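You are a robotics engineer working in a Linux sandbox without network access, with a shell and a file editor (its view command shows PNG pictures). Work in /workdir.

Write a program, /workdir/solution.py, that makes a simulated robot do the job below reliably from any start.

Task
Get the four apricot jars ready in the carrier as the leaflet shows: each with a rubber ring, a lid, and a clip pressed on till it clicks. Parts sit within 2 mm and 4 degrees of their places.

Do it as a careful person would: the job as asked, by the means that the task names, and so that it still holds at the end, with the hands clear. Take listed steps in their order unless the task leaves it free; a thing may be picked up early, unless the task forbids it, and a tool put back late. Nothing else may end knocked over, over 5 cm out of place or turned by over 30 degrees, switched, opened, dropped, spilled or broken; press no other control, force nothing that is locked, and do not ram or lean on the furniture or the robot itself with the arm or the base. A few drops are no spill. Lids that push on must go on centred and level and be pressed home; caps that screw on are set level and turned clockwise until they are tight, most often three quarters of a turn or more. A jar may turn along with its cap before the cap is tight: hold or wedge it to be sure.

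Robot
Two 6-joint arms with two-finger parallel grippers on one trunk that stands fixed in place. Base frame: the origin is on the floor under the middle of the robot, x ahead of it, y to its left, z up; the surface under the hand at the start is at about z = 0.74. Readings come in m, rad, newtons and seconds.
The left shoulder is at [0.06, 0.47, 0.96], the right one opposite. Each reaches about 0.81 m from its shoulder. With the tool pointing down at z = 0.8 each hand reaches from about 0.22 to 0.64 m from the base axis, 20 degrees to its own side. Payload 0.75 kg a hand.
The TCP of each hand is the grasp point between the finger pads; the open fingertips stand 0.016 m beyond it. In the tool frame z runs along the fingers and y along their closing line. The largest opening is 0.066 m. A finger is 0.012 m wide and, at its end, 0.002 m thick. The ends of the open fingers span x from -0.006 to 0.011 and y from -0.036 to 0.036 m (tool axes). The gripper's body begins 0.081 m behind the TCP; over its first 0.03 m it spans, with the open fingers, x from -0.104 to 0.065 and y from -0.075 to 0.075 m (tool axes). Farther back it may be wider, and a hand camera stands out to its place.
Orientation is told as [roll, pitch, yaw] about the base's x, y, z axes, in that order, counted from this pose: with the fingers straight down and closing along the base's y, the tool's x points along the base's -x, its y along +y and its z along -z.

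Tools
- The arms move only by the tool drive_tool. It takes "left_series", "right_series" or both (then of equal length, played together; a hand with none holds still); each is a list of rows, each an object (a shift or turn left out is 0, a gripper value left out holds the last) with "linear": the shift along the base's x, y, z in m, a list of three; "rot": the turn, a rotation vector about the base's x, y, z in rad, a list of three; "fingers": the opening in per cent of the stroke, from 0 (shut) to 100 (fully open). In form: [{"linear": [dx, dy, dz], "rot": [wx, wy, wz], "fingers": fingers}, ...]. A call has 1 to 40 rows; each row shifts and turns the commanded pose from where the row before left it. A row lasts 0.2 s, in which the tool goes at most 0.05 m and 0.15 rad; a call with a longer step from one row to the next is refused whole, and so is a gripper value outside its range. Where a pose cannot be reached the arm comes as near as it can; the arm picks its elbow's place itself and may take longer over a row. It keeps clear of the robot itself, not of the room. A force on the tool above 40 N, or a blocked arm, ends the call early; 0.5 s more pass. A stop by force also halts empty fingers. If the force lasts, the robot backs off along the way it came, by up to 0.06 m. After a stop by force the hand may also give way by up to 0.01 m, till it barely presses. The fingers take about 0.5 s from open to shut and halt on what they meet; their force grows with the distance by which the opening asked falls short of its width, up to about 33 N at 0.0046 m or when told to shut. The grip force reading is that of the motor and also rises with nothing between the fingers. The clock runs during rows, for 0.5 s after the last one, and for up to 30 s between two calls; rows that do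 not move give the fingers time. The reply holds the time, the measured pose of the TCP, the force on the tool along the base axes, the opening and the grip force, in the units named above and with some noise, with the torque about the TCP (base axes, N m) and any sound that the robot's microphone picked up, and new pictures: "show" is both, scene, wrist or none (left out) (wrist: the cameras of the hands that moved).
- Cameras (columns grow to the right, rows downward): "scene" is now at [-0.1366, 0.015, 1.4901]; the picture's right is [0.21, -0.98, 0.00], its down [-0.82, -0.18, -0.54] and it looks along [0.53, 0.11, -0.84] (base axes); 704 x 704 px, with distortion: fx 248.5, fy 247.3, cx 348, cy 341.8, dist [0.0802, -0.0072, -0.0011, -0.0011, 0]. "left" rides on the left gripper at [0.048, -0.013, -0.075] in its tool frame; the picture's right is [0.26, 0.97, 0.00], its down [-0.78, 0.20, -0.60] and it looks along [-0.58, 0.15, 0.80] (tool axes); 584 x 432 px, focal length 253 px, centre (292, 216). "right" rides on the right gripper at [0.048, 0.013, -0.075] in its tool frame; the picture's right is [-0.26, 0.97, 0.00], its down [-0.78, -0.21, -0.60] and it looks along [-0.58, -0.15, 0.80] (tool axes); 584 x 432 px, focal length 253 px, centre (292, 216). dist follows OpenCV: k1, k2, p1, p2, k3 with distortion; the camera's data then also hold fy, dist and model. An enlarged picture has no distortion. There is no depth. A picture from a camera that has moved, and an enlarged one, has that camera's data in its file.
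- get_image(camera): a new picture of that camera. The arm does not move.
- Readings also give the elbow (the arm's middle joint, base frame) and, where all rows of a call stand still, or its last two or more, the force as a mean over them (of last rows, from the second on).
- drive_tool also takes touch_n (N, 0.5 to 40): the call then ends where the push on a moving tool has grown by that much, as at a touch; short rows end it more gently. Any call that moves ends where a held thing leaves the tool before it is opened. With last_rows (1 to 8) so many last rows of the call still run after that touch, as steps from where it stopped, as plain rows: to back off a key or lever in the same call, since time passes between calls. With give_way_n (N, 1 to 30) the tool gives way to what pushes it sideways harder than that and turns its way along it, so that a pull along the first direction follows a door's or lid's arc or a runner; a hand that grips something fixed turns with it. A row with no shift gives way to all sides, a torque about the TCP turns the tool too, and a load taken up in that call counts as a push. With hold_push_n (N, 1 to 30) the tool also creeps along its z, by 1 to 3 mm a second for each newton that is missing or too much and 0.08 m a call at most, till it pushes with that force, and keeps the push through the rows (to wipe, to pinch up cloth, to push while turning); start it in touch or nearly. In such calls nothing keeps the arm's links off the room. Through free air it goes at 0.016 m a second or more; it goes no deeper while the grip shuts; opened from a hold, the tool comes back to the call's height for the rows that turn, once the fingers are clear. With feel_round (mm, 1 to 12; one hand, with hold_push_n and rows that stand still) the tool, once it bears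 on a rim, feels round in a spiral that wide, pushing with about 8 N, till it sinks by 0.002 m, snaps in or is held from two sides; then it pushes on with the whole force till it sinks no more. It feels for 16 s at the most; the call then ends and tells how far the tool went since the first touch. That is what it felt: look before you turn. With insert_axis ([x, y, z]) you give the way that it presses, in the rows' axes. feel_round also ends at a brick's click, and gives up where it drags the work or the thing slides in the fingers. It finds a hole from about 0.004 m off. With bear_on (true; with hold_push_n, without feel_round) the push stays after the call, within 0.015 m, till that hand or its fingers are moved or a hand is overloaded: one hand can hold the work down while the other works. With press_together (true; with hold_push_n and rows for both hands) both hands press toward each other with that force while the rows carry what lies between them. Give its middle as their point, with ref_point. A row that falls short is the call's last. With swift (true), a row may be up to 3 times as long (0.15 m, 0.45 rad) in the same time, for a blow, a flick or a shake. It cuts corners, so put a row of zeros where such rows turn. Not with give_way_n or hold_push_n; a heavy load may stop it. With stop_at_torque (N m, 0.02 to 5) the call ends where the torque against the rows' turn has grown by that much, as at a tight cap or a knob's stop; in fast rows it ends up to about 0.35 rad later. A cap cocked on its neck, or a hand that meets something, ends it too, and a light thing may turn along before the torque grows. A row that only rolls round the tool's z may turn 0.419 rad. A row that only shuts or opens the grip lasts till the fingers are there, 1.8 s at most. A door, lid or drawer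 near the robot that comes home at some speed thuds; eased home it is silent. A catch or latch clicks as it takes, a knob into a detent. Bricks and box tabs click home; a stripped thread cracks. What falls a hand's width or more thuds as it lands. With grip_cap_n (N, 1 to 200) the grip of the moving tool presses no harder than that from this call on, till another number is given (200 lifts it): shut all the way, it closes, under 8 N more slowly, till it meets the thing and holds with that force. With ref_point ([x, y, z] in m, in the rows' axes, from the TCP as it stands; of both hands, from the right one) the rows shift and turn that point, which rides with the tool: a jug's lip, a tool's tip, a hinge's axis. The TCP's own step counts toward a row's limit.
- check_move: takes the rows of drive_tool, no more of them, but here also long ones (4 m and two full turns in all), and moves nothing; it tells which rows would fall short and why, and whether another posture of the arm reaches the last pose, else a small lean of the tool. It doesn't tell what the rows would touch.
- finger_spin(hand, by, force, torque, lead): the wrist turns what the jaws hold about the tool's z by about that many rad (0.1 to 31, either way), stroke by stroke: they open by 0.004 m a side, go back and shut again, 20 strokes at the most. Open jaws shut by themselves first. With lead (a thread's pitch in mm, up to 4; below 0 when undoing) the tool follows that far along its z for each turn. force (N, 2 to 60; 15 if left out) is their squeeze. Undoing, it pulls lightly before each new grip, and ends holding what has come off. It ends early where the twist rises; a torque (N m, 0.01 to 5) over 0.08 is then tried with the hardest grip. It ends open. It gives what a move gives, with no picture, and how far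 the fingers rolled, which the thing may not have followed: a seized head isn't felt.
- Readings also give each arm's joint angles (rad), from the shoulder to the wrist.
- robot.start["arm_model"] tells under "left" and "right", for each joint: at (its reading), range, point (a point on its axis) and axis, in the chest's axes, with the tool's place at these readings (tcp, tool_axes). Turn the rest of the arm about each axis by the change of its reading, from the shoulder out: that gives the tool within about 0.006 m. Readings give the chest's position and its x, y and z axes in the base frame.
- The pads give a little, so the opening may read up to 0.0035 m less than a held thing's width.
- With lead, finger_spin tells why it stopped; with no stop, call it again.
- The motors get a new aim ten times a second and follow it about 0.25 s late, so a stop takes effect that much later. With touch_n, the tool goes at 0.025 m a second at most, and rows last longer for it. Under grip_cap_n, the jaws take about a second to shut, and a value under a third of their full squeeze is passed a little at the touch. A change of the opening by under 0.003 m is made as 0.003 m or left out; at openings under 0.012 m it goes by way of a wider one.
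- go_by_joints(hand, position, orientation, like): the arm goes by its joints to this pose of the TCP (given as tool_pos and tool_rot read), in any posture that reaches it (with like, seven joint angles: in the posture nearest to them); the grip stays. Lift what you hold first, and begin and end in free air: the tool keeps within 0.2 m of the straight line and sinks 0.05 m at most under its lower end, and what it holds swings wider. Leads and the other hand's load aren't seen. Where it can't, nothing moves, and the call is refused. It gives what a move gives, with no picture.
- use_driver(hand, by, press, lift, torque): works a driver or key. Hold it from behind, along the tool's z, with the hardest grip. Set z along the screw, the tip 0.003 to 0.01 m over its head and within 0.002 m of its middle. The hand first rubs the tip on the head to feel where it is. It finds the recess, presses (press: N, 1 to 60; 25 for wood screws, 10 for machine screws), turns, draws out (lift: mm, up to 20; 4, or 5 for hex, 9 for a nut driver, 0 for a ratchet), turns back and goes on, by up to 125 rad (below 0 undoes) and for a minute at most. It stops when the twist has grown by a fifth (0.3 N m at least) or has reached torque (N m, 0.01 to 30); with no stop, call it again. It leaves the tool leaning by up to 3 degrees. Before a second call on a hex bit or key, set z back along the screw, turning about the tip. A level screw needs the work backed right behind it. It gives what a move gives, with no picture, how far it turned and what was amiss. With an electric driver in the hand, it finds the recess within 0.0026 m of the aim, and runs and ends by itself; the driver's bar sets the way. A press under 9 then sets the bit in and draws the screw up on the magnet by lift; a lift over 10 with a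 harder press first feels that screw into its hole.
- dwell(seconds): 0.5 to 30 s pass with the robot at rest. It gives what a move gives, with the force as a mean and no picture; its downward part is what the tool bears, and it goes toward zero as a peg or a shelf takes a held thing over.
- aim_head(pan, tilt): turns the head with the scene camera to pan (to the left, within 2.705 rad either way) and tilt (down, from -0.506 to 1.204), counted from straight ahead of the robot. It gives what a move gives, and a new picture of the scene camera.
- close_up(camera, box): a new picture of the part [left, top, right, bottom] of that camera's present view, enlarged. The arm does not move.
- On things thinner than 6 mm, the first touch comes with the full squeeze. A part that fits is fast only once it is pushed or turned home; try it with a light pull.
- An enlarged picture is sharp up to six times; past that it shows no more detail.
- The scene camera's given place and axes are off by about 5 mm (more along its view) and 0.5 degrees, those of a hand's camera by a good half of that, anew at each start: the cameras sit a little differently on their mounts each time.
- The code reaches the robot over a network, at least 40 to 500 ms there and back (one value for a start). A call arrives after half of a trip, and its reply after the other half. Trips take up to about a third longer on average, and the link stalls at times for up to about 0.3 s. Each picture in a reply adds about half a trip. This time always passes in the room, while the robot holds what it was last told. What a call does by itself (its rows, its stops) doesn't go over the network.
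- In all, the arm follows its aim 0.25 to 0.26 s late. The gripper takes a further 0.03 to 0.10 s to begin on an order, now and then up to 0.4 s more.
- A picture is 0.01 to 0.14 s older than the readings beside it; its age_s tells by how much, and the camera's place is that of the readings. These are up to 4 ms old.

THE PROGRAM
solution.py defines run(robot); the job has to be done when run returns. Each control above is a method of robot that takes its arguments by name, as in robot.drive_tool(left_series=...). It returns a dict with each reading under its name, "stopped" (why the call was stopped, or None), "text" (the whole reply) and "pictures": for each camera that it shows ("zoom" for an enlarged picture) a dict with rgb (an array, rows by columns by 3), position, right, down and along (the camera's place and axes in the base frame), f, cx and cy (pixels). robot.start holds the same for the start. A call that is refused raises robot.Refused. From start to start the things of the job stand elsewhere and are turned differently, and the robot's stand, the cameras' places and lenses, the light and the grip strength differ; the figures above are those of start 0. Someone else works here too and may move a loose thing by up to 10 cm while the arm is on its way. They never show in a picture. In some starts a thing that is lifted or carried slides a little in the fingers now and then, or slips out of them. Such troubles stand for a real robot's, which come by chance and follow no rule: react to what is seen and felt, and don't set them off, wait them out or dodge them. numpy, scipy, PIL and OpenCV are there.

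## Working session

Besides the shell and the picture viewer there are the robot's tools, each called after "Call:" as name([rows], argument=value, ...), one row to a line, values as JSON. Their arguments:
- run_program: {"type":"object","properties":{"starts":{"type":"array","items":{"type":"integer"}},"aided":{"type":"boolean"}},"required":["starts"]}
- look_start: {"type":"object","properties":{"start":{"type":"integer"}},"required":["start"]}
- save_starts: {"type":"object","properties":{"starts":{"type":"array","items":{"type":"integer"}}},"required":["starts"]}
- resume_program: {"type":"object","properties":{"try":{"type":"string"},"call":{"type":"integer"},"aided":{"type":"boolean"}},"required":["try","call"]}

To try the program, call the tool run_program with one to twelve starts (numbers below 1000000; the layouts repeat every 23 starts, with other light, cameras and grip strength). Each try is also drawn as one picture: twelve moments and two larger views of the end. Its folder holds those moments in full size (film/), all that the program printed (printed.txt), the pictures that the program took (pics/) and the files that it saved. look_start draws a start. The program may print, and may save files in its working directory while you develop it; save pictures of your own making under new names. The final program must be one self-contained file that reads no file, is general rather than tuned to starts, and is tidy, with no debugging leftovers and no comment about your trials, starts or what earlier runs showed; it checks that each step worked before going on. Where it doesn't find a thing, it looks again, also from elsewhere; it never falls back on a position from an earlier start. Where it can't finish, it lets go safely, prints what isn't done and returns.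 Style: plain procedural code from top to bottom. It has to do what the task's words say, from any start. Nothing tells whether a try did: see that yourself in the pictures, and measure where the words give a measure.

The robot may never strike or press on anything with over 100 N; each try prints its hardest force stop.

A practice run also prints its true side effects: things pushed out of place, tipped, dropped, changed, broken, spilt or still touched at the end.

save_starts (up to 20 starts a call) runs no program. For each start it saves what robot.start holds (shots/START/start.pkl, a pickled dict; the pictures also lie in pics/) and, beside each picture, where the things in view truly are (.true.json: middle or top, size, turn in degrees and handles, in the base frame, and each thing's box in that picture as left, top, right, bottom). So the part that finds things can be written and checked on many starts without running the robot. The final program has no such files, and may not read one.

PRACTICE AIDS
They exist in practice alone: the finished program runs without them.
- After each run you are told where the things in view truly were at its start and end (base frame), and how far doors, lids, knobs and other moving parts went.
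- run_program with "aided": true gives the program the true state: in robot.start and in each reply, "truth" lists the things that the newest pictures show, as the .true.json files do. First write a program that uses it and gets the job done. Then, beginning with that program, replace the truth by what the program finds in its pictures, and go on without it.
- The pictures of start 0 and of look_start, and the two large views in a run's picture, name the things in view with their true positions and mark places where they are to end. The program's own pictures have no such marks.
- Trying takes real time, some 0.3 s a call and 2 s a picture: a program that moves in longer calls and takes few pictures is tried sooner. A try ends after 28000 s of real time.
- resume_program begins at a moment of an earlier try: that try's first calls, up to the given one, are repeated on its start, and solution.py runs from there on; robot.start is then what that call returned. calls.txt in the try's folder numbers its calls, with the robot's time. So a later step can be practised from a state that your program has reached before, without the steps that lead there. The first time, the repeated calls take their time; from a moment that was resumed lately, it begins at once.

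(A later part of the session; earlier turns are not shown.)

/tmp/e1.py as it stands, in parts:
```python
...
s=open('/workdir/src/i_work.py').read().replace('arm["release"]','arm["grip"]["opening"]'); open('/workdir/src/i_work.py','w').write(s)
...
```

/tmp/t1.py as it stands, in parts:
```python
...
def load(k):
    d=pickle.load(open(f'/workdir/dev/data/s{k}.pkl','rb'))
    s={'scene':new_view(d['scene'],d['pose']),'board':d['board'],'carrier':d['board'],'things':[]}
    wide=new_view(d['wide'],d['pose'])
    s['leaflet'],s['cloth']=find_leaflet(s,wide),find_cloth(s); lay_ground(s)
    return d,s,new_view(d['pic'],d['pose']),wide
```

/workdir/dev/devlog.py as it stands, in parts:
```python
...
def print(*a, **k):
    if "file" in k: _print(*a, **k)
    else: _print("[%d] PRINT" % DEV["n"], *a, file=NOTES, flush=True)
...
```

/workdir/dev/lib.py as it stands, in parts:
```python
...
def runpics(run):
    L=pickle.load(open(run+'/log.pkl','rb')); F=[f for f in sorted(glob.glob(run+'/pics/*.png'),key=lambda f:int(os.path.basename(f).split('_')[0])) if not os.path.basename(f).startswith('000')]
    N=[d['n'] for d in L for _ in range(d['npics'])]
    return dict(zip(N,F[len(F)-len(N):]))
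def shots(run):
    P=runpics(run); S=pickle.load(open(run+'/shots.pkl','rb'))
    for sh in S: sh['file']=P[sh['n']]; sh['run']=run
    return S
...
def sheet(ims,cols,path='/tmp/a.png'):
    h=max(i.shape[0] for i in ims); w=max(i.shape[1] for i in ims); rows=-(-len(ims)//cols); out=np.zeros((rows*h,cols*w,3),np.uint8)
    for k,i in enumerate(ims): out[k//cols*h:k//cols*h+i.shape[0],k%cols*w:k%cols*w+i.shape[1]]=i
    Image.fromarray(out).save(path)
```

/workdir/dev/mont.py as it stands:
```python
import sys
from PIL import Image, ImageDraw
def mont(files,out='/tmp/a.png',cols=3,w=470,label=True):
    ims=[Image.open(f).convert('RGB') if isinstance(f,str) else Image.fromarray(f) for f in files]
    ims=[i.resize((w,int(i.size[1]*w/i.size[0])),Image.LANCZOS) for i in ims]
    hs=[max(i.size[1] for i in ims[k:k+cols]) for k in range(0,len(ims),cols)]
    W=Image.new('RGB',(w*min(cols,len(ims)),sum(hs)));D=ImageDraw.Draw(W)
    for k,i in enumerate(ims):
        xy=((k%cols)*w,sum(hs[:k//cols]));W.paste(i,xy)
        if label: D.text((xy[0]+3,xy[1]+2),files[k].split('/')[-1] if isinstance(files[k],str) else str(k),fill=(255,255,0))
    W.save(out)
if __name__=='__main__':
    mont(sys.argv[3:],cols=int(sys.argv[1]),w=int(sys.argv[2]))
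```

```bash
cd /workdir && sed -n 291,560p src/i_work.py; cat dev/devlog.py dev/y1.py dev/full.py dev/r1.py dev/cases.py dev/mk.sh
```

```text
    withdraw(s, arm)


def recentre(s, pocket, top, twist=0.0):
    """Shifts a jar, with all that is on it, to the middle of its pocket, and turns it back by an angle.

    If a ring or a lid is on top, the grip also pushes that to the middle of the jar. Gives the arm that did it.
    """
    jar = seated(s, "jar", pocket)
    plan = plan_pinch(s, jar, top) if top["kind"] in ("ring", "lid") else plan_hop(s, [jar], pocket)
    if plan is None:
        raise Mishap("no grip reaches the jar in its pocket")
    arm, middle = plan["arm"], seat_pose(s, "jar", pocket)[:3, 3]
    reach_for(s, plan)
    grasp(s, plan)
    tool = tool_now(arm)
    base = jar["pose"][:3, 3] - tool[:3, 1] * carry(inv(tool), centre_of(jar))[0, 1]
    goal = shift(*middle + 0.001 * Z) @ spin(2, -twist) @ shift(*-base) @ tool
    note("recentre", top["kind"], pocket, mm(middle - base), "twist %.1f" % (twist / DEG), arm["hand"], "tilt %.0f" % (np.arccos(-tool[2, 2]) / DEG), "closing", np.round(tool[:2, 1], 2), "offset", mm((centre_of(top) - centre_of(jar))[:2]), last(arm))
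    try:
        land(s, arm, goal, carry(inv(tool), base)[0], 0.0004, 0.0012)
        shift_stack(s, pocket, middle - jar["pose"][:3, 3])
    finally:
        let_go(s, arm)
    jar["failed"] *= 0.3
    return arm


def put_back(s, arm):
    """Sets the load down where it came from or, where it is held too differently for that, on the table."""
    thing, relief = arm["load"], relief_of(s, arm["load"])
    arm["push"] = -burden(arm)
    haul(s, arm)
    withdraw(s, arm)
    way, cost = way_down(s, arm, relief, arm["origin"], None)
    if np.isinf(cost):
        goals = stopovers(s, relief, thing["kind"], tool_now(arm) @ arm["hold"])
        way, cost = min([(way, cost)] + [way_down(s, arm, relief, goal, None) for goal in goals], key=lambda pair: pair[1])
    tools = way @ inv(arm["hold"])
    approach(s, arm, tools[0])
    glide(s, arm, tools[-1])
    thing["pose"] = way[-1]
    let_go(s, arm)


def recover(s):
    """Empties the hands after a mishap, and parks them by a high way, since things may have moved.

    A part that was lost over its goal is first looked for there.
    """
    for arm in (s[hand] for hand in HANDS if s[hand]["load"] is not None):
        set_fingers(s, arm, 0)
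        if gripping(arm):
            put_back(s, arm)
        else:
            s["last seen"], arm["load"]["pose"] = tool_now(arm)[:3, 3], arm["goal"]
            if np.hypot(*(s["last seen"] - centre_of(arm["load"]))[:2]) > 0.05:
                forget(s, arm["load"])
            arm.update(load=None, push=0.0)
    for hand in HANDS:
        s[hand]["trim"] = np.zeros(6)
        park(s, s[hand], s["board"][2, 3] + 0.115)


# ---------------------------------------------------------------- the job

MOST_STEPS, MOST_TRIES = 160, 16


def nearer_arm(s, thing):
    return s["left" if centre_of(thing)[1] > 0 else "right"]


def loose_parts(s, kind):
    return [thing for thing in of_kind(s, kind) if thing["pocket"] is None]


def next_part(s, kind, pocket):
    """The handiest loose part of a kind, measured from close by. One that lies over the pocket comes first."""
    if not loose_parts(s, kind):
        s["mirages"] = []
        s["tries"][kind, pocket] += MOST_TRIES // 4
        search_around(s, kind)
    loose = loose_parts(s, kind)
    if not loose:
        raise Mishap("no %s is found" % kind)
    loose = [thing for thing in loose if over_pocket(s, thing, pocket)] or loose
    plan = plan_hop(s, loose, pocket)
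    thing = plan["thing"] if plan else loose[s["tries"][kind, pocket] % len(loose)]
    arm = plan["arm"] if plan else nearer_arm(s, thing)
    use_only(s, arm)
    s["last seen"] = centre_of(thing)
    if not close_look(s, arm, thing, plan and joints_for(arm, plan["tool"])):
        forget(s, thing)
        s["mirages"].append(thing)
        raise Mishap("the %s is not where it seemed to be" % kind)
    return thing


def off_seat(s, thing, pocket):
    """How far a part is from its seat sideways and in height, how much it tilts, and how much a clip is turned."""
    miss = inv(seat_pose(s, thing["kind"], pocket)) @ thing["pose"]
    twist = np.arctan(miss[1, 0] / miss[0, 0]) if thing["kind"] == "clip" else 0.0
    return np.hypot(*miss[:2, 3]), abs(miss[2, 3]), np.arccos(np.clip(miss[2, 2], -1, 1)), twist


def sits(s, thing, pocket):
    return (np.array(off_seat(s, thing, pocket)[:3]) < [0.005, 0.003, 4.5 * DEG]).all()


def lies_askew(s, thing, pocket):
    """Whether a ring or a lid is so near its seat that a pinch can bring it there."""
    return thing["kind"] in ("ring", "lid") and (np.array(off_seat(s, thing, pocket)[:3]) < [0.01, 0.013, 25 * DEG]).all()


def inspect(s, arm, thing):
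    """Makes sure from close by that a part sits on its seat."""
    kind = thing["kind"]
    if not (close_look(s, arm, thing) or thing["clicked"]):
        forget(s, thing)
        raise Mishap("the %s is not where it was put" % kind)
    note("inspect", kind, mm(off_seat(s, thing, thing["pocket"])[:2]), "%.1f" % (off_seat(s, thing, thing["pocket"])[2] / DEG), "TRUE", true_seat(s, kind, thing["pocket"]))
    if not (thing["clicked"] or sits(s, thing, thing["pocket"])):
        thing["pocket"] = None
        raise Mishap("the %s does not sit right" % kind)


def bring(s, kind, pocket):
    """Brings a part of a kind to its seat in a pocket, or to a place on the table on the way there."""
    thing = next_part(s, kind, pocket)
    if kind != "clip" and sits(s, thing, pocket):
        return put_on_record(thing, thing["pose"], pocket)
    if lies_askew(s, thing, pocket) and s["tries"][kind, pocket] % 4:
        arm = recentre(s, pocket, thing)
        put_on_record(thing, seat_pose(s, kind, pocket), pocket)
    else:
        plan = plan_hop(s, [thing], pocket)
        if plan is None:
            raise Mishap("no grip reaches the " + kind)
        arm = plan["arm"]
        note("PLAN", kind, pocket, where(s, thing), arm["hand"], *plan["choice"][1:], "tilt %.0f cost %.1f" % (np.arccos(-plan["tool"][2, 2]) / DEG, plan["cost"]), "seat" if plan["pocket"] is not None else where(s, dict(thing, pose=plan["goal"])))
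        pick(s, plan)
        deliver(s, arm, plan["goal"], plan["pocket"])
        thing["failed"] *= 0
    if thing["pocket"] is not None and not thing["clicked"]:
        inspect(s, arm, thing)


def mend(s, pocket):
    """Sets right what the last survey showed to be amiss in a pocket; False if there is nothing.

    The limits are tight at first, and widen with each try, so that a part is not moved to and fro for ever.
    """
    jar, top = stack_on(s, pocket)[0], stack_on(s, pocket)[-1]
    kind, (across, _, _, twist) = top["kind"], off_seat(s, top, pocket)
    mends = s["mends"][kind, pocket]
    allowed = 0.0013 + 0.0001 * mends + (0.0004 if kind in ("jar", "ring") else 0)
    astray = max(across, np.hypot(*(top["pose"] - seat_pose(s, "jar", pocket))[:2, 3]) - 0.0003) * (kind == "lid")
    if mends >= MOST_TRIES:
        return False
    s["mends"][kind, pocket] += 1
    if top["merit"] <= top["least merit"]:
        inspect(s, nearer_arm(s, top), top)
        top["least merit"] = min(KINDS[kind]["least merit"], 0.85 * top["merit"])
    elif kind == "clip" and not top["clicked"] and across < 0.0018 and mends % 3 < 2:
        press_again(s, top)
    elif kind == "clip" and not top["clicked"]:
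        top["pocket"] = None
        bring(s, kind, pocket)
    elif max(astray, off_seat(s, jar, pocket)[0] * (kind != "lid")) > allowed or abs(twist) > (2.2 + 0.2 * mends) * DEG:
        recentre(s, pocket, top, twist)
    else:
        s["mends"][kind, pocket] = mends
        return False
    return True


def take_step(s):
    """Looks at how things stand and does what comes next: jars, rings, lids, clips. False if nothing is left to do."""
    use_only(s, None)
    survey(s)
    for hand in HANDS:
        if s[hand]["doubt"] > CALIBRATED:
            s["tries"][hand] += 1
            calibrate(s, s[hand], 10 + 4 * s["tries"][hand])
            return s[hand]["doubt"] == CALIBRATED or s["tries"][hand] < 5
    if any(mend(s, pocket) for pocket in open_stacks(s)):
        return True
    for layer, kind in enumerate(KINDS):
        for pocket in range(len(POCKETS)):
            if len(stack_on(s, pocket)) == layer and s["tries"][kind, pocket] < MOST_TRIES:
                s["tries"][kind, pocket] += 1
                bring(s, kind, pocket)
                return True
    return False


def work(s):
    """Takes step after step. After a mishap the hands are emptied first; if even that fails time after time, it ends."""
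    setbacks = 0
    for _ in range(MOST_STEPS):
        try:
            if setbacks:
                recover(s)
                setbacks = 0
            note(snapshot(s), quiet=True)
            if not take_step(s):
                return
        except Mishap as mishap:
            print("Setback:", mishap)
            setbacks += 1
            if setbacks > 6:
                return


def abandon(s, arm):
    """Lowers the load until it touches something, lets it go there and lifts the hand."""
    series = arm["hand"] + "_series"
    command(s, "drive_tool", touch_n=8, **{series: [{"linear": [0, 0, -0.01]}] * 30})
    set_fingers(s, arm, arm["grip"]["opening"])
    command(s, "drive_tool", **{series: [{"linear": [0, 0, 0.02]}] * 6})


def shortcomings(s):
    found = []
    for pocket, name in enumerate(POCKET_NAMES):
        for kind in KINDS:
            part = seated(s, kind, pocket)
            if part is None:
                found.append("the %s pocket has no %s" % (name, kind))
            elif kind == "clip" and not part["clicked"]:
                found.append("the %s clip has not clicked" % name)
            elif off_seat(s, part, pocket)[0] > 0.002 or abs(off_seat(s, part, pocket)[3]) > 4 * DEG:
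                found.append("the %s %s is off its place" % (name, kind))
    return found


def run(robot):
    start = robot.start
    s = {"robot": robot, "heard": "", "things": [], "mirages": [], "tries": Counter(), "mends": Counter(),
         "scene": new_view(start["pictures"]["scene"], stated_pose(start["pictures"]["scene"]))}
    s.update({hand: new_arm(start, hand) for hand in HANDS})
    take_readings(s, start)
    try:
        for hand in HANDS:
            regain_aim(s, s[hand])
            move(s, s[hand], [park_joints(hand)])
        find_board(s)
        work(s)
        for hand in HANDS:
            if s[hand]["load"] is not None:
                abandon(s, s[hand])
    except Mishap as mishap:
        print("Stopped:", mishap)
    left = shortcomings(s)
    print("Not done: " + "; ".join(left) if left else "All four jars are ready in the carrier.")

# ================================================================ development only
import pickle, time, os, sys, traceback, resource
np.set_printoptions(precision=4, suppress=True, linewidth=170)
LOG = []; VIEWS = []; DEV = {"n": 0, "t0": time.time()}
def note(*a, quiet=False):
    if not quiet: print("[%d]" % DEV["n"], *a, file=NOTES, flush=True)
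NOTES = open("notes.txt", "w")
_print = print
def print(*a, **k):
    if "file" in k: _print(*a, **k)
    else: _print("[%d] PRINT" % DEV["n"], *a, file=NOTES, flush=True)
_command = command
def command(s, name, **kw):
    r = _command(s, name, **kw); DEV["n"] += 1
    d = {k: v for k, v in r.items() if k != "pictures"}
    d.update(call=name, kw=kw, n=DEV["n"], aim={h: np.array(s[h].get("aim", np.zeros(6))) for h in HANDS}, q={h: s[h]["q"].copy() for h in HANDS},
             load={h: s[h]["load"] and s[h]["load"].get("kind") for h in HANDS}, npics=len(r.get("pictures") or {}), lost={h: s[h].get("lost") for h in HANDS})
    LOG.append(d)
    if r.get("truth"): s["truth"] = r["truth"]; d.pop("truth")
    d.pop("text"); DEV["s"] = s
    if r.get("stopped"): note("STOPPED", r["stopped"])
    for line in r["text"].split("\n"):
        if "reach" in line or "heard" in line: note("TEXT", line)
    return r
_new_view = new_view
def new_view(picture, pose):
    v = _new_view(picture, pose); v["call"] = DEV["n"]; VIEWS.append({k: v[k] for k in ("pose", "f", "centre", "call")}); return v
def strip(x):
    if isinstance(x, dict): return {k: strip(v) for k, v in x.items() if k not in ("robot", "image", "maps")}
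    if isinstance(x, list): return [strip(v) for v in x]
    return x
def snapshot(s, name=None):
    light = lambda v: {k: x for k, x in v.items() if k not in ("image", "maps", "hidden")}
    c = {k: v for k, v in s.items() if k not in ("robot", "ground")}; c["scene"] = light(s["scene"])
    for h in HANDS: c[h] = dict(s[h], lens=light(s[h]["lens"]))
    pickle.dump(c, open(name or "state_%d.pkl" % DEV["n"], "wb"))
def finish():
    pickle.dump(LOG, open("log.pkl", "wb"))
    pickle.dump(VIEWS, open("views.pkl", "wb")); pickle.dump(SHOTS, open("shots.pkl", "wb"))
    _print("calls", DEV["n"], "pictures", sum(d["npics"] for d in LOG), "real %.0f s" % (time.time() - DEV["t0"]), "cpu %.0f s" % time.process_time(), "rss %.0f MB" % (resource.getrusage(resource.RUSAGE_SELF).ru_maxrss / 1024))
def restore(robot, path):
    s = pickle.load(open(path, "rb")); s["robot"] = robot; return s
real_run = run
def run(robot):
    try: experiment(robot)
    except Exception: _print(traceback.format_exc()[-900:])
    finally: finish()
def resume(robot, path):
    s = restore(robot, path); take_readings(s, robot.start); s["truth"] = robot.start.get("truth"); lay_ground(s)
    DEV["n"] = int(path.split("_")[-1][:-4])
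    return s
NAMES = {"jar": "apricot", "ring": "ring", "lid": "lid", "clip": "clip"}
def mm(v): return "(" + " ".join("%.1f" % (1000 * x) for x in v) + ")"
def where(s, thing):
    p = inv(s["board"]) @ thing["pose"]; c = carry(p, KINDS[thing["kind"]]["centre"])[0] * 1000
    return "@%.0f,%.0f,%.0f t%.0f" % (*c, np.arccos(np.clip(p[2, 2], -1, 1)) / DEG)
def truths(s):
    T = s.get("truth") or []
    T = T["things"] if isinstance(T, dict) else T
    for t in T:
        if "carrier" in t["name"]: DEV["origin"] = np.array(t["centre"]) - [0, 0, 0.015]
    return T
def nearest_true(s, kind, place):
    T = [t for t in truths(s) if NAMES[kind] in t["name"]]
    if not T or "origin" not in DEV: return None, None
    t = min(T, key=lambda t: np.linalg.norm(np.array(t["centre"]) - DEV["origin"] - place))
    return t, np.array(t["centre"]) - DEV["origin"] - place
TRUE_CENTRE = {"jar": 0.049, "ring": 0, "lid": 0.0052, "clip": -0.0066}
def vs(s, thing):
    p = inv(s["board"]) @ thing["pose"]
    t, e = nearest_true(s, thing["kind"], carry(p, TRUE_CENTRE[thing["kind"]] * Z)[0])
    if t is None or np.linalg.norm(e) > 0.04: return "err ?"
    return "err " + mm(-e) + " tilt %.0f/%.0f" % (np.arccos(np.clip(p[2, 2], -1, 1)) / DEG, t["tilt"])
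def true_seat(s, kind, pocket):
    t, e = nearest_true(s, kind, POCKETS[pocket] + (KINDS[kind]["seat"] + TRUE_CENTRE[kind]) * Z)
    return "?" if t is None or np.linalg.norm(e) > 0.05 else mm(e) + " tilt %.0f yaw %.0f" % (t["tilt"], t["yaw"])
SHOTS = []
def shot(view, kind, pose):
    SHOTS.append(dict(n=view["call"], kind=kind, pose=pose.copy(), cam=view["pose"], tool=view.get("tool"), hidden=np.packbits(view["hidden"]), size=view["size"],
                      board=DEV["s"]["board"], truth=truths(DEV["s"]), origin=DEV.get("origin"), q=view.get("q")))
    return ""
def last(arm):
    d = [d for d in LOG if "time_s" in d][-1]; h = arm["hand"]
    return "F %s open %.1f" % (np.round(d[h + "_wrist_force"]), d[h + "_opening"] * 1000)
def err(arm, T): return np.round(gap(T, tool_now(arm)) * 1000, 1)
def fresh(top, before):
    new = DEV.get(("seen", id(top))) != top["pocket"] or apart(before, top["pose"]) > 0.0006
    DEV["seen", id(top)] = top["pocket"]; return new
def seat_note(s, top, pocket):
    jar = seated(s, "jar", pocket)
    return "%s tw %.1f jar %s TRUE %s jar %s" % (mm((top["pose"] - seat_pose(s, top["kind"], pocket))[:2, 3]), off_seat(s, top, pocket)[3] / DEG, mm((jar["pose"] - seat_pose(s, "jar", pocket))[:2, 3]), true_seat(s, top["kind"], pocket), true_seat(s, "jar", pocket).split(" tilt")[0])
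def experiment(robot):
    try: real_run(robot)
    finally: s = DEV["s"]; _print("LEFT:", shortcomings(s), "mends", sum(s["mends"].values()), "tries", sum(s["tries"].values()))
def whole(s):
    work(s)
    _print("LEFT:", shortcomings(s), "mends", sum(s["mends"].values()), "tries", sum(s["tries"].values()))
def experiment(robot):
    global MOST_STEPS
    best = []
    for run, n, steps in CASES:
        L = pickle.load(open("/workdir/runs/%s/log.pkl" % run, "rb"))
        d = [d for d in L if d["n"] <= n and "time_s" in d][-1]
        best.append((abs(d["time_s"] - robot.start.get("time_s", -99)), run, n, steps))
    _, run, n, MOST_STEPS = min(best); _print(min(best))
    whole(resume(robot, "/workdir/runs/%s/state_%d.pkl" % (run, n)))
CASES = [("036_start35", 361, 6), ("036_start42", 604, 5)]
#!/bin/bash
cd /workdir; cat src/[a-z]_*.py dev/devlog.py "${@/#/dev/}" > solution.py; python3 -m py_compile solution.py && rm -rf __pycache__
```

```bash
cd /workdir && cat dev/drops.py | head -40; python3 dev/drops.py "" 2>&1 | tail -40; grep -l "inspect clip" runs/*/notes.txt | head -20
```

```text
import pickle, glob, sys, numpy as np, os
N={"jar":"apricot","ring":"rubber","lid":"lid","clip":"clip"}
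for run in sorted(glob.glob('/workdir/runs/0%s*'%sys.argv[1])):
    try: L=pickle.load(open(run+'/log.pkl','rb')); S=pickle.load(open(run+'/shots.pkl','rb'))
    except Exception as e: continue
    for i,d in enumerate(L):
        if d.get('stopped') and 'left the tool' in d['stopped']:
            h='left' if d['load']['left'] else 'right'; k=d['load'][h]
            if not k: continue
            j=i
            while j>0 and L[j-1]['load'][h]: j-=1
            t0=[x for x in L[:j] if 'time_s' in x][-1]
            before=[s for s in S if s['n']<L[j]['n']]; after=[s for s in S if s['n']>d['n']]
            if not before or not after: print(os.path.basename(run),d['n'],k,'?'); continue
            b=[t for t in before[-1]['truth'] if N[k] in t['name']]; a=[t for t in after[0]['truth'] if N[k] in t['name']]
            new=[t for t in a if all(np.linalg.norm(np.array(t['centre'])-u['centre'])>0.004 for u in b)]
            print(os.path.basename(run),d['n'],k,h,'from',np.round(t0[h+'_tool_pos'],2),'stop',np.round(d[h+'_tool_pos'],2),'dt %.0f'%(d['time_s']-t0['time_s']),'->',[(t['centre'],round(t['tilt'])) for t in new], 'carrier y',after[0]['origin'][1])
031_start9 276 jar left from [0.76 0.48 0.78] stop [0.75 0.48 0.82] dt 7 -> [([0.746, 0.48, 0.768], 90)] carrier y 0.125
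036_start25 89 jar left from [0.53 0.35 0.82] stop [0.49 0.35 0.95] dt 5 -> [([0.635, 0.363, 0.798], 0), ([0.551, 0.399, 0.778], 90)] carrier y 0.075
036_start25 827 clip right from [ 0.39 -0.09  0.76] stop [0.32 0.15 0.78] dt 9 -> [] carrier y 0.075
039_start47 415 ring right from [ 0.66 -0.21  0.78] stop [ 0.57 -0.12  0.92] dt 6 -> [([0.564, -0.193, 0.761], 180)] carrier y -0.025
039_start48 311 ring left from [0.32 0.02 0.75] stop [0.53 0.1  0.95] dt 8 -> [([0.554, 0.14, 0.783], 105)] carrier y 0.075
039_start55 384 ring right from [ 0.57 -0.07  0.77] stop [ 0.48 -0.06  0.86] dt 7 -> [([0.516, -0.029, 0.764], 29)] carrier y 0.125
039_start56 192 jar left from [0.53 0.32 0.82] stop [0.58 0.15 0.92] dt 6 -> [([0.487, 0.221, 0.79], 73)] carrier y 0.025
039_start63 120 jar right from [ 0.33 -0.01  0.8 ] stop [ 0.31 -0.03  0.92] dt 5 -> [([0.306, -0.026, 0.789], 0)] carrier y 0.025
039_start65 429 ring right from [ 0.63 -0.04  0.78] stop [0.32 0.05 0.79] dt 7 -> [([0.325, 0.069, 0.742], 0)] carrier y 0.125
```

```bash
cd /workdir && cat dev/lib.py dev/ed.py dev/pics.py dev/show.py; ls runs/039_start55 | head -20; ls runs/039_start55/pics | tail -5; tail -30 runs/039_start55/notes.txt | cut -c1-200
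```

```text
import glob, pickle, json, sys, os
exec("".join(open(f).read() for f in sorted(glob.glob('/workdir/src/[a-z]_*.py'))))
np.set_printoptions(precision=4, suppress=True, linewidth=170)
def note(*a,quiet=False): pass
where=vs=shot=mm=lambda *a:''
from PIL import Image
sys.path.insert(0,'/workdir/dev')
from mont import mont
def loadpic(f):
    c=json.load(open(f.replace('.png','.json')))
    c['rgb']=np.array(Image.open(f).convert('RGB'))
    return c
def runpics(run):
    L=pickle.load(open(run+'/log.pkl','rb')); F=[f for f in sorted(glob.glob(run+'/pics/*.png'),key=lambda f:int(os.path.basename(f).split('_')[0])) if not os.path.basename(f).startswith('000')]
    N=[d['n'] for d in L for _ in range(d['npics'])]
    return dict(zip(N,F[len(F)-len(N):]))
def shots(run):
    P=runpics(run); S=pickle.load(open(run+'/shots.pkl','rb'))
    for sh in S: sh['file']=P[sh['n']]; sh['run']=run
    return S
def view_of(sh,hidden=True):
    w=new_view(loadpic(sh['file']),sh['cam']); w['tool']=sh['tool']
    if hidden: w['hidden']=np.unpackbits(sh['hidden'])[:w['hidden'].size].reshape(w['hidden'].shape)
    return w
def draw(view,items,scale=1,box=None,label=None,step=1):
    im=np.ascontiguousarray(view['image'].clip(0,255).astype(np.uint8))
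    im[view['hidden']>0]=im[view['hidden']>0]//2+np.array([0,0,80],np.uint8)
    o=np.zeros(2)
    if box is not None:
        b=np.round(box).astype(int); pad=cv2.copyMakeBorder(im,2000,2000,2000,2000,cv2.BORDER_CONSTANT); im=np.ascontiguousarray(pad[b[1]+2000:b[3]+2000,b[0]+2000:b[2]+2000]); o=b[:2]
    im=cv2.resize(im,None,fx=scale,fy=scale,interpolation=cv2.INTER_CUBIC)
    for shape,pose in items:
        e=outline_in(view,shape,pose); at,n=trace(view,e,pose)
        idx,nn,off,_=match_edges(view,e,pose,1.5); ok=np.zeros(len(e),bool); ok[idx]=np.abs(off)<0.9
        for p,g in zip(at[::step].clip(-999,9999),ok[::step]): cv2.circle(im,tuple(np.round(((p-o)*scale-0.5)*4).astype(int)),4,(0,255,0) if g else (255,0,255),-1,cv2.LINE_AA,2)
    if label: cv2.putText(im,str(label),(3,12),0,0.4,(255,255,0),1,cv2.LINE_AA)
    return im
def sheet(ims,cols,path='/tmp/a.png'):
    h=max(i.shape[0] for i in ims); w=max(i.shape[1] for i in ims); rows=-(-len(ims)//cols); out=np.zeros((rows*h,cols*w,3),np.uint8)
    for k,i in enumerate(ims): out[k//cols*h:k//cols*h+i.shape[0],k%cols*w:k%cols*w+i.shape[1]]=i
    Image.fromarray(out).save(path)
def sub(path, old, new, count=1):
    path='/workdir/src/'+path if '/' not in path else path
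    s=open(path).read(); assert s.count(old)>=1, (path, old); open(path,'w').write(s.replace(old,new,count))
def between(path, a, b, new):
    path='/workdir/src/'+path if '/' not in path else path
    s=open(path).read(); i=s.index(a); j=s.index(b,i) if b else len(s); open(path,'w').write(s[:i]+new+s[j:])
exec(open('/workdir/dev/lib.py').read())
run='/workdir/runs/'+sys.argv[1]; P=runpics(run); ims=[]
scale=float(os.environ.get('S',0.6)); cols=int(os.environ.get('C',4))
for a in sys.argv[2:]:
    lo,hi=(map(int,a.split('-'))) if '-' in a else (int(a),int(a))
    for n in sorted(P):
        if lo<=n<=hi:
            im=np.array(Image.open(P[n]).convert('RGB')); f=scale*584/im.shape[1]; im=cv2.resize(im,None,fx=f,fy=f,interpolation=cv2.INTER_AREA)
            cv2.putText(im,str(n),(3,14),0,0.5,(255,255,0),1,cv2.LINE_AA); ims.append(im)
sheet(ims,cols)
# show.py run:n run:n ...   draws the measured outlines on the shots
exec(open('/workdir/dev/lib.py').read())
ims=[]; cache={}
for a in sys.argv[1:]:
    run,n=a.split(':'); run=glob.glob('/workdir/runs/'+run)[0] if '_' in run else sorted(glob.glob('/workdir/runs/*_start'+run))[-1]
    S=cache.setdefault(run,None) or shots(run); cache[run]=S
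    sel=[sh for sh in S if sh['n']==int(n)]
    v=view_of(sel[0])
    ims.append(draw(v,[(potted_jar_shape if sh['kind']=='base jar' else KINDS[sh['kind'].split()[-1]]['shape'],sh['pose']) for sh in sel],float(os.environ.get('S',0.7)),label=a))
sheet(ims,int(os.environ.get('C',3)))
calls.txt
film
film.png
log.pkl
notes.txt
pics
printed.txt
shots.pkl
solution.py
state_1007.pkl
state_1019.pkl
state_1058.pkl
state_1077.pkl
state_1099.pkl
state_110.pkl
state_143.pkl
state_177.pkl
state_213.pkl
state_239.pkl
state_281.pkl
988_zoom.png
991_zoom.json
991_zoom.png
995_zoom.json
995_zoom.png
[983] hover clip 0.76/0.76 moved (-0.3 -0.1 0.0) err (0.9 0.1 -1.0) tilt 90/90 
[988] shut F [-3. -1.  1.] open 61.2 (-0.0 0.5 0.4 -1.2 -0.3 1.1)
[992] hold clip 0.62/0.62 (-0.4 -0.3 0.1 0.9 -0.4 3.7) err (0.2 -0.3 -1.3) tilt 90/90 
[1004] at goal (-0.1 -0.4 -0.0) F [ 4. -3. -2.] open 61.2
[1014] see clip 0.73 moved (0.2 2.8 -1.5) err (0.2 0.2 -1.6) tilt 90/90 
[1014] PLAN clip 3 @-215,23,-5 t90 left 14 1 tilt 45 cost 1.1 seat
[1017] hover clip 0.04/0.07 moved (6.0 -2.8 3.3) err ? 
[1017] PRINT Setback: the clip is no longer there
[1022] gone clip @-215,23,-5 t90 0.0012626262626262625
[1022] found clip @-215,107,-3 t93 0.7
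[1025] see clip 0.76 moved (0.4 0.4 -1.5) err (-0.2 0.7 -1.4) tilt 90/90 
[1025] PLAN clip 3 @-215,107,-4 t90 left 14 1 tilt 45 cost 1.1 seat
[1028] hover clip 0.75/0.75 moved (0.2 0.1 0.7) err (-0.0 0.8 -0.6) tilt 90/90 
[1033] shut F [-1.  1. -1.] open 61.2 (0.0 0.0 0.6 1.0 2.6 -2.9)
[1037] hold clip 0.64/0.64 (0.7 -0.2 1.0 6.0 -1.5 -8.5) err (-0.4 -0.1 -0.2) tilt 1/1 
[1037] base lid 0.85 47 (-0.5 -0.2 -0.1) err (-0.4 -0.4 0.1) tilt 0/0 
[1046] landed 2.0 (-0.7 0.3 -0.1)
[1046] at goal (-0.7 0.3 -0.1) F [-3.  3. -2.] open 61.2
[1048] press 2 (1.2 -0.9 -1.8) F [-2.  2.  7.] open 61.2
[1054] TEXT heard: snap
[1054] press 20 (0.3 -0.1 -3.5) F [ 4. -2. 22.] open 61.2
[1062] SEAT clip 3 0.75 (0.6 0.2) tw 0.7 jar (-0.8 -1.1) TRUE (-0.0 -1.0 0.1) tilt 0 yaw 91 jar (-0.0 -1.0 0.0)
[1071] shut F [ 3. -2. -0.] open 56.5 (0.6 0.2 -0.5 -1.0 -2.7 -2.7)
[1071] recentre clip 3 (0.2 1.1 -0.0) twist 0.7 left tilt 0 closing [-1.   -0.01] offset (-0.0 0.0) F [ 3. -2. -0.] open 56.5
[1081] SEAT clip 3 0.76 (0.6 0.2) tw -0.5 jar (-1.4 0.4) TRUE (-1.0 1.0 0.1) tilt 0 yaw 90 jar (-1.0 1.0 0.0)
[1089] shut F [ 0. -2.  0.] open 56.8 (0.4 -0.1 -0.6 -3.5 -3.8 -4.0)
[1089] recentre clip 3 (0.9 -0.4 -0.0) twist -0.5 left tilt 15 closing [1. 0.] offset (-0.0 0.0) F [ 0. -2.  0.] open 56.8
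[1096] landed 1.8 (-0.5 0.2 0.0)
[1103] SEAT clip 3 0.72 (0.6 0.2) tw -0.5 jar (-1.1 -0.2) TRUE (-1.0 0.0 0.1) tilt 0 yaw 90 jar (-1.0 0.0 0.0)
[1103] PRINT All four jars are ready in the carrier.
```

```bash
cd /workdir && cat > dev/fin.py <<'E'
# fin.py 039 : true offsets (mm) of each stack before its clip went on, and at the end
import pickle, glob, sys, numpy as np, os
P=[np.array([x,y]) for x in (0.045,-0.045) for y in (-0.045,0.045)]
N={"jar":"apricot","ring":"rubber","lid":"lid","clip":"clip"}
def stack(T,p):
    c=[t for t in T if 'carrier' in t['name']]
    if not c: return None
    o=np.array(c[0]['centre'][:2]); out={}
    for k,n in N.items():
        a=[t for t in T if n in t['name'] and np.linalg.norm(np.array(t['centre'][:2])-o-P[p])<0.01 and (k=='jar' or 0.84<t['centre'][2]<0.86)]
        if a: out[k]=np.round((np.array(a[0]['centre'][:2])-o-P[p])*1000).astype(int)
    return out
f=lambda st:' '.join('%s(%2d %2d)'%(k[0],*v) for k,v in st.items())
for run in sorted(glob.glob('/workdir/runs/%s*'%sys.argv[1])):
    try: S=pickle.load(open(run+'/shots.pkl','rb'))
    except Exception: continue
    last=sorted(glob.glob(run+'/state_*.pkl'),key=lambda f:int(f.split('_')[-1][:-4]))[-1]
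    T=pickle.load(open(last,'rb'))['truth']; T=T['things'] if isinstance(T,dict) else T
    for p in range(4):
        b=[stack(sh['truth'],p) for sh in S if sh['kind']=='base lid']; b=[x for x in b if x and 'lid' in x and 'jar' in x and 'clip' not in x]
        e=stack(T,p)
        if b and e: print(os.path.basename(run),p,f(b[-1]),'  ->  ',f(e))
E
python3 dev/fin.py 039
```

```text
039_start47 0 j(-1  0) r(-1  0) l(-1  0)   ->   j(-1  0) r(-1  0) l(-1  0) c(-1  0)
039_start47 1 j( 0  0) r( 0  0) l( 0  0)   ->   j(-1  1) r(-1  1) l(-1  1) c(-1  1)
039_start47 2 j( 0  0) r( 0  0) l( 0 -1)   ->   j( 0  1) r( 0  1) l( 0  1) c( 0  1)
039_start47 3 j(-1 -1) r(-1 -1) l(-1  0)   ->   j(-1  0) r(-2 -1) l(-1 -1)
039_start48 0 j( 0 -1) r( 0 -1) l( 0  0)   ->   j( 0  0) r(-1  0) l( 0  1) c( 0  0)
039_start48 1 j( 0 -1) r( 1 -1) l( 0 -1)   ->   j( 0  0) r( 0  0) l( 0  0) c( 0  0)
039_start48 2 j( 0  0) r( 0  1) l( 0  1)   ->   j(-1  1) r(-1  1) l(-1  1) c(-1  1)
039_start50 0 j( 1 -1) r( 0 -1) l( 1 -1)   ->   j( 1 -1) r( 0 -1) l( 1 -1)
039_start50 1 j(-1  0) r( 0  0) l(-1  0)   ->   j( 0  0) r( 1 -1) l( 1 -1) c( 0  0)
039_start50 2 j( 0  1) r( 0  2) l( 0  1)   ->   j( 1  0) r( 1  0) l( 0  1) c( 1  0)
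039_start50 3 j( 0 -1) r( 0 -2) l( 0 -2)   ->   j( 0 -1) r( 1 -1) l( 1 -1) c( 0 -1)
039_start54 0 j( 0  0) r( 0  0) l(-1  0)   ->   j( 0  0) r( 0  0) l(-1  0)
039_start54 1 j( 0 -1) r( 0 -1) l(-1 -1)   ->   j( 1  1) r( 0  0) l( 1  1) c( 1  1)
039_start54 2 j( 0  1) r( 0  1) l( 0  1)   ->   j(-1  0) r(-1  0) l(-1  0) c(-1  0)
039_start54 3 j( 1  1) r( 1  1) l( 1  1)   ->   j( 0  1) r( 1  1) l( 0  1) c( 0  1)
039_start55 0 j( 0  0) r( 0  0) l( 0  0)   ->   j( 0  0) r( 0  0) l( 0  0) c( 0  0)
039_start55 1 j(-1  0) r( 0  0) l( 0  0)   ->   j(-1  0) r( 0  0) l( 0  0)
039_start55 2 j( 0  0) r( 0 -1) l(-1  0)   ->   j( 0  1) r( 0  1) l( 0  1) c( 0  1)
039_start55 3 j( 0  0) r( 0  0) l(-1  0)   ->   j(-1  0) r(-1  0) l(-2  0) c(-1  0)
039_start56 0 j( 0  1) r( 0  0) l( 0  1)   ->   j( 0  1) r( 0  0) l( 0  1)
039_start56 1 j( 0  1) r( 0  1) l(-1  1)   ->   j( 0  0) r( 0  0) l( 1  0) c( 0  0)
039_start56 2 j( 0  0) r( 0  0) l( 0  0)   ->   j( 0 -1) r( 0 -1) l( 0  0) c( 0 -1)
039_start56 3 j(-1  0) r(-1  0) l(-1  1)   ->   j(-1  0) r(-1  0) l(-1  1) c(-1  0)
039_start57 0 j( 0  1) r( 0  0) l( 0  1)   ->   j( 0  1) r( 0  0) l( 0  1)
039_start57 1 j( 0  1) r( 0  1) l(-1  1)   ->   j( 0  0) r( 1  0) l( 0  0) c( 0  0)
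039_start57 2 j( 0  1) r( 0  1) l( 0  1)   ->   j(-1  0) r(-1  0) l(-1  0) c(-1  0)
039_start57 3 j(-1  1) r(-1  1) l( 0  0)   ->   j( 0  1) r( 0  2) l( 1  1) c( 0  1)
039_start58 0 j(-1 -1) r( 0 -1) l( 0 -1)   ->   j( 0 -1) r( 0 -2) l( 0 -2) c( 0 -1)
039_start58 1 j(-1  0) r(-1  0) l(-1  0)   ->   j(-1  1) r(-1  1) l(-1  0) c(-1  1)
039_start58 2 j(-1  0) r(-1  1) l(-1  0)   ->   j(-1  0) r(-1  1) l(-1  0)
039_start58 3 j(-1  0) r(-1  0) l(-1  0)   ->   j( 0  0) r( 0  1) l( 0  0) c( 0  0)
039_start59 0 j(-1  0) r(-1  0) l(-1  1)   ->   j(-1  0) r(-2  0) l(-1  1) c(-1  0)
039_start59 1 j(-1  0) r(-1 -1) l(-1  0)   ->   j(-1  0) r(-1  0) l(-1  0) c(-1  0)
039_start59 2 j(-1 -1) r(-1 -1) l(-1  0)   ->   j(-1  0) r(-1 -1) l(-1  0)
039_start59 3 j( 0  0) r( 0  0) l(-1  0)   ->   j(-1  1) r(-1  1) l(-1  1) c(-1  1)
039_start63 0 j(-1  0) r(-2  0) l(-2 -1)   ->   j(-1  0) r(-2  0) l(-2 -1)
039_start63 1 j(-1  0) r(-1 -1) l(-1  0)   ->   j( 0  0) r( 0  0) l( 0  0) c( 0  0)
039_start63 2 j(-1 -1) r(-1 -1) l(-1 -2)   ->   j( 0  0) r( 0  1) l(-1  0) c( 0  0)
039_start63 3 j(-1  1) r( 0  0) l(-1  0)   ->   j( 0 -1) r(-1 -1) l(-1  0) c( 0 -1)
039_start65 0 j( 0  1) r(-1  2) l(-1  2)   ->   j( 0  1) r(-1  2) l(-1  2)
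039_start65 1 j( 1  0) r( 1  0) l( 0  0)   ->   j( 1  0) r( 2  1) l( 2  0) c( 1  0)
039_start65 2 j(-1  0) r( 0  0) l(-1  0)   ->   j(-1  1) r(-1  1) l(-2  1) c(-1  1)
039_start65 3 j( 1  0) r( 1  0) l( 0  1)   ->   j( 0  0) r( 0  0) l( 0  1) c( 0  0)
039_start66 0 j( 1  0) r( 1  0) l( 1  0)   ->   j( 1  0) r( 1  0) l( 1  0)
039_start66 1 j( 0  0) r( 0  0) l(-1  0)   ->   j(-1  0) r(-2  0) l(-1 -1) c(-1  0)
039_start66 2 j( 0  1) r( 0  1) l( 0  1)   ->   j(-1 -1) r(-1 -1) l(-1 -1) c(-1 -1)
039_start66 3 j(-1  0) r( 0  0) l( 0  1)   ->   j(-1  0) r( 0  0) l( 0  1)
```

```bash
cd /workdir && cat > /tmp/t.py <<'E'
exec(open('/workdir/dev/lib.py').read())
run='/workdir/runs/039_start65'; P=runpics(run); N=sorted(P)[-4:]
print(N)
ims=[np.array(Image.open(P[n]).convert('RGB')) for n in N]
print([i.shape for i in ims])
sheet([cv2.resize(i,None,fx=0.6,fy=0.6,interpolation=cv2.INTER_AREA) for i in ims],4)
E
python3 /tmp/t.py
```

```text
[890, 904, 905, 906]
[(432, 584, 3), (704, 704, 3), (704, 704, 3), (704, 704, 3)]
```

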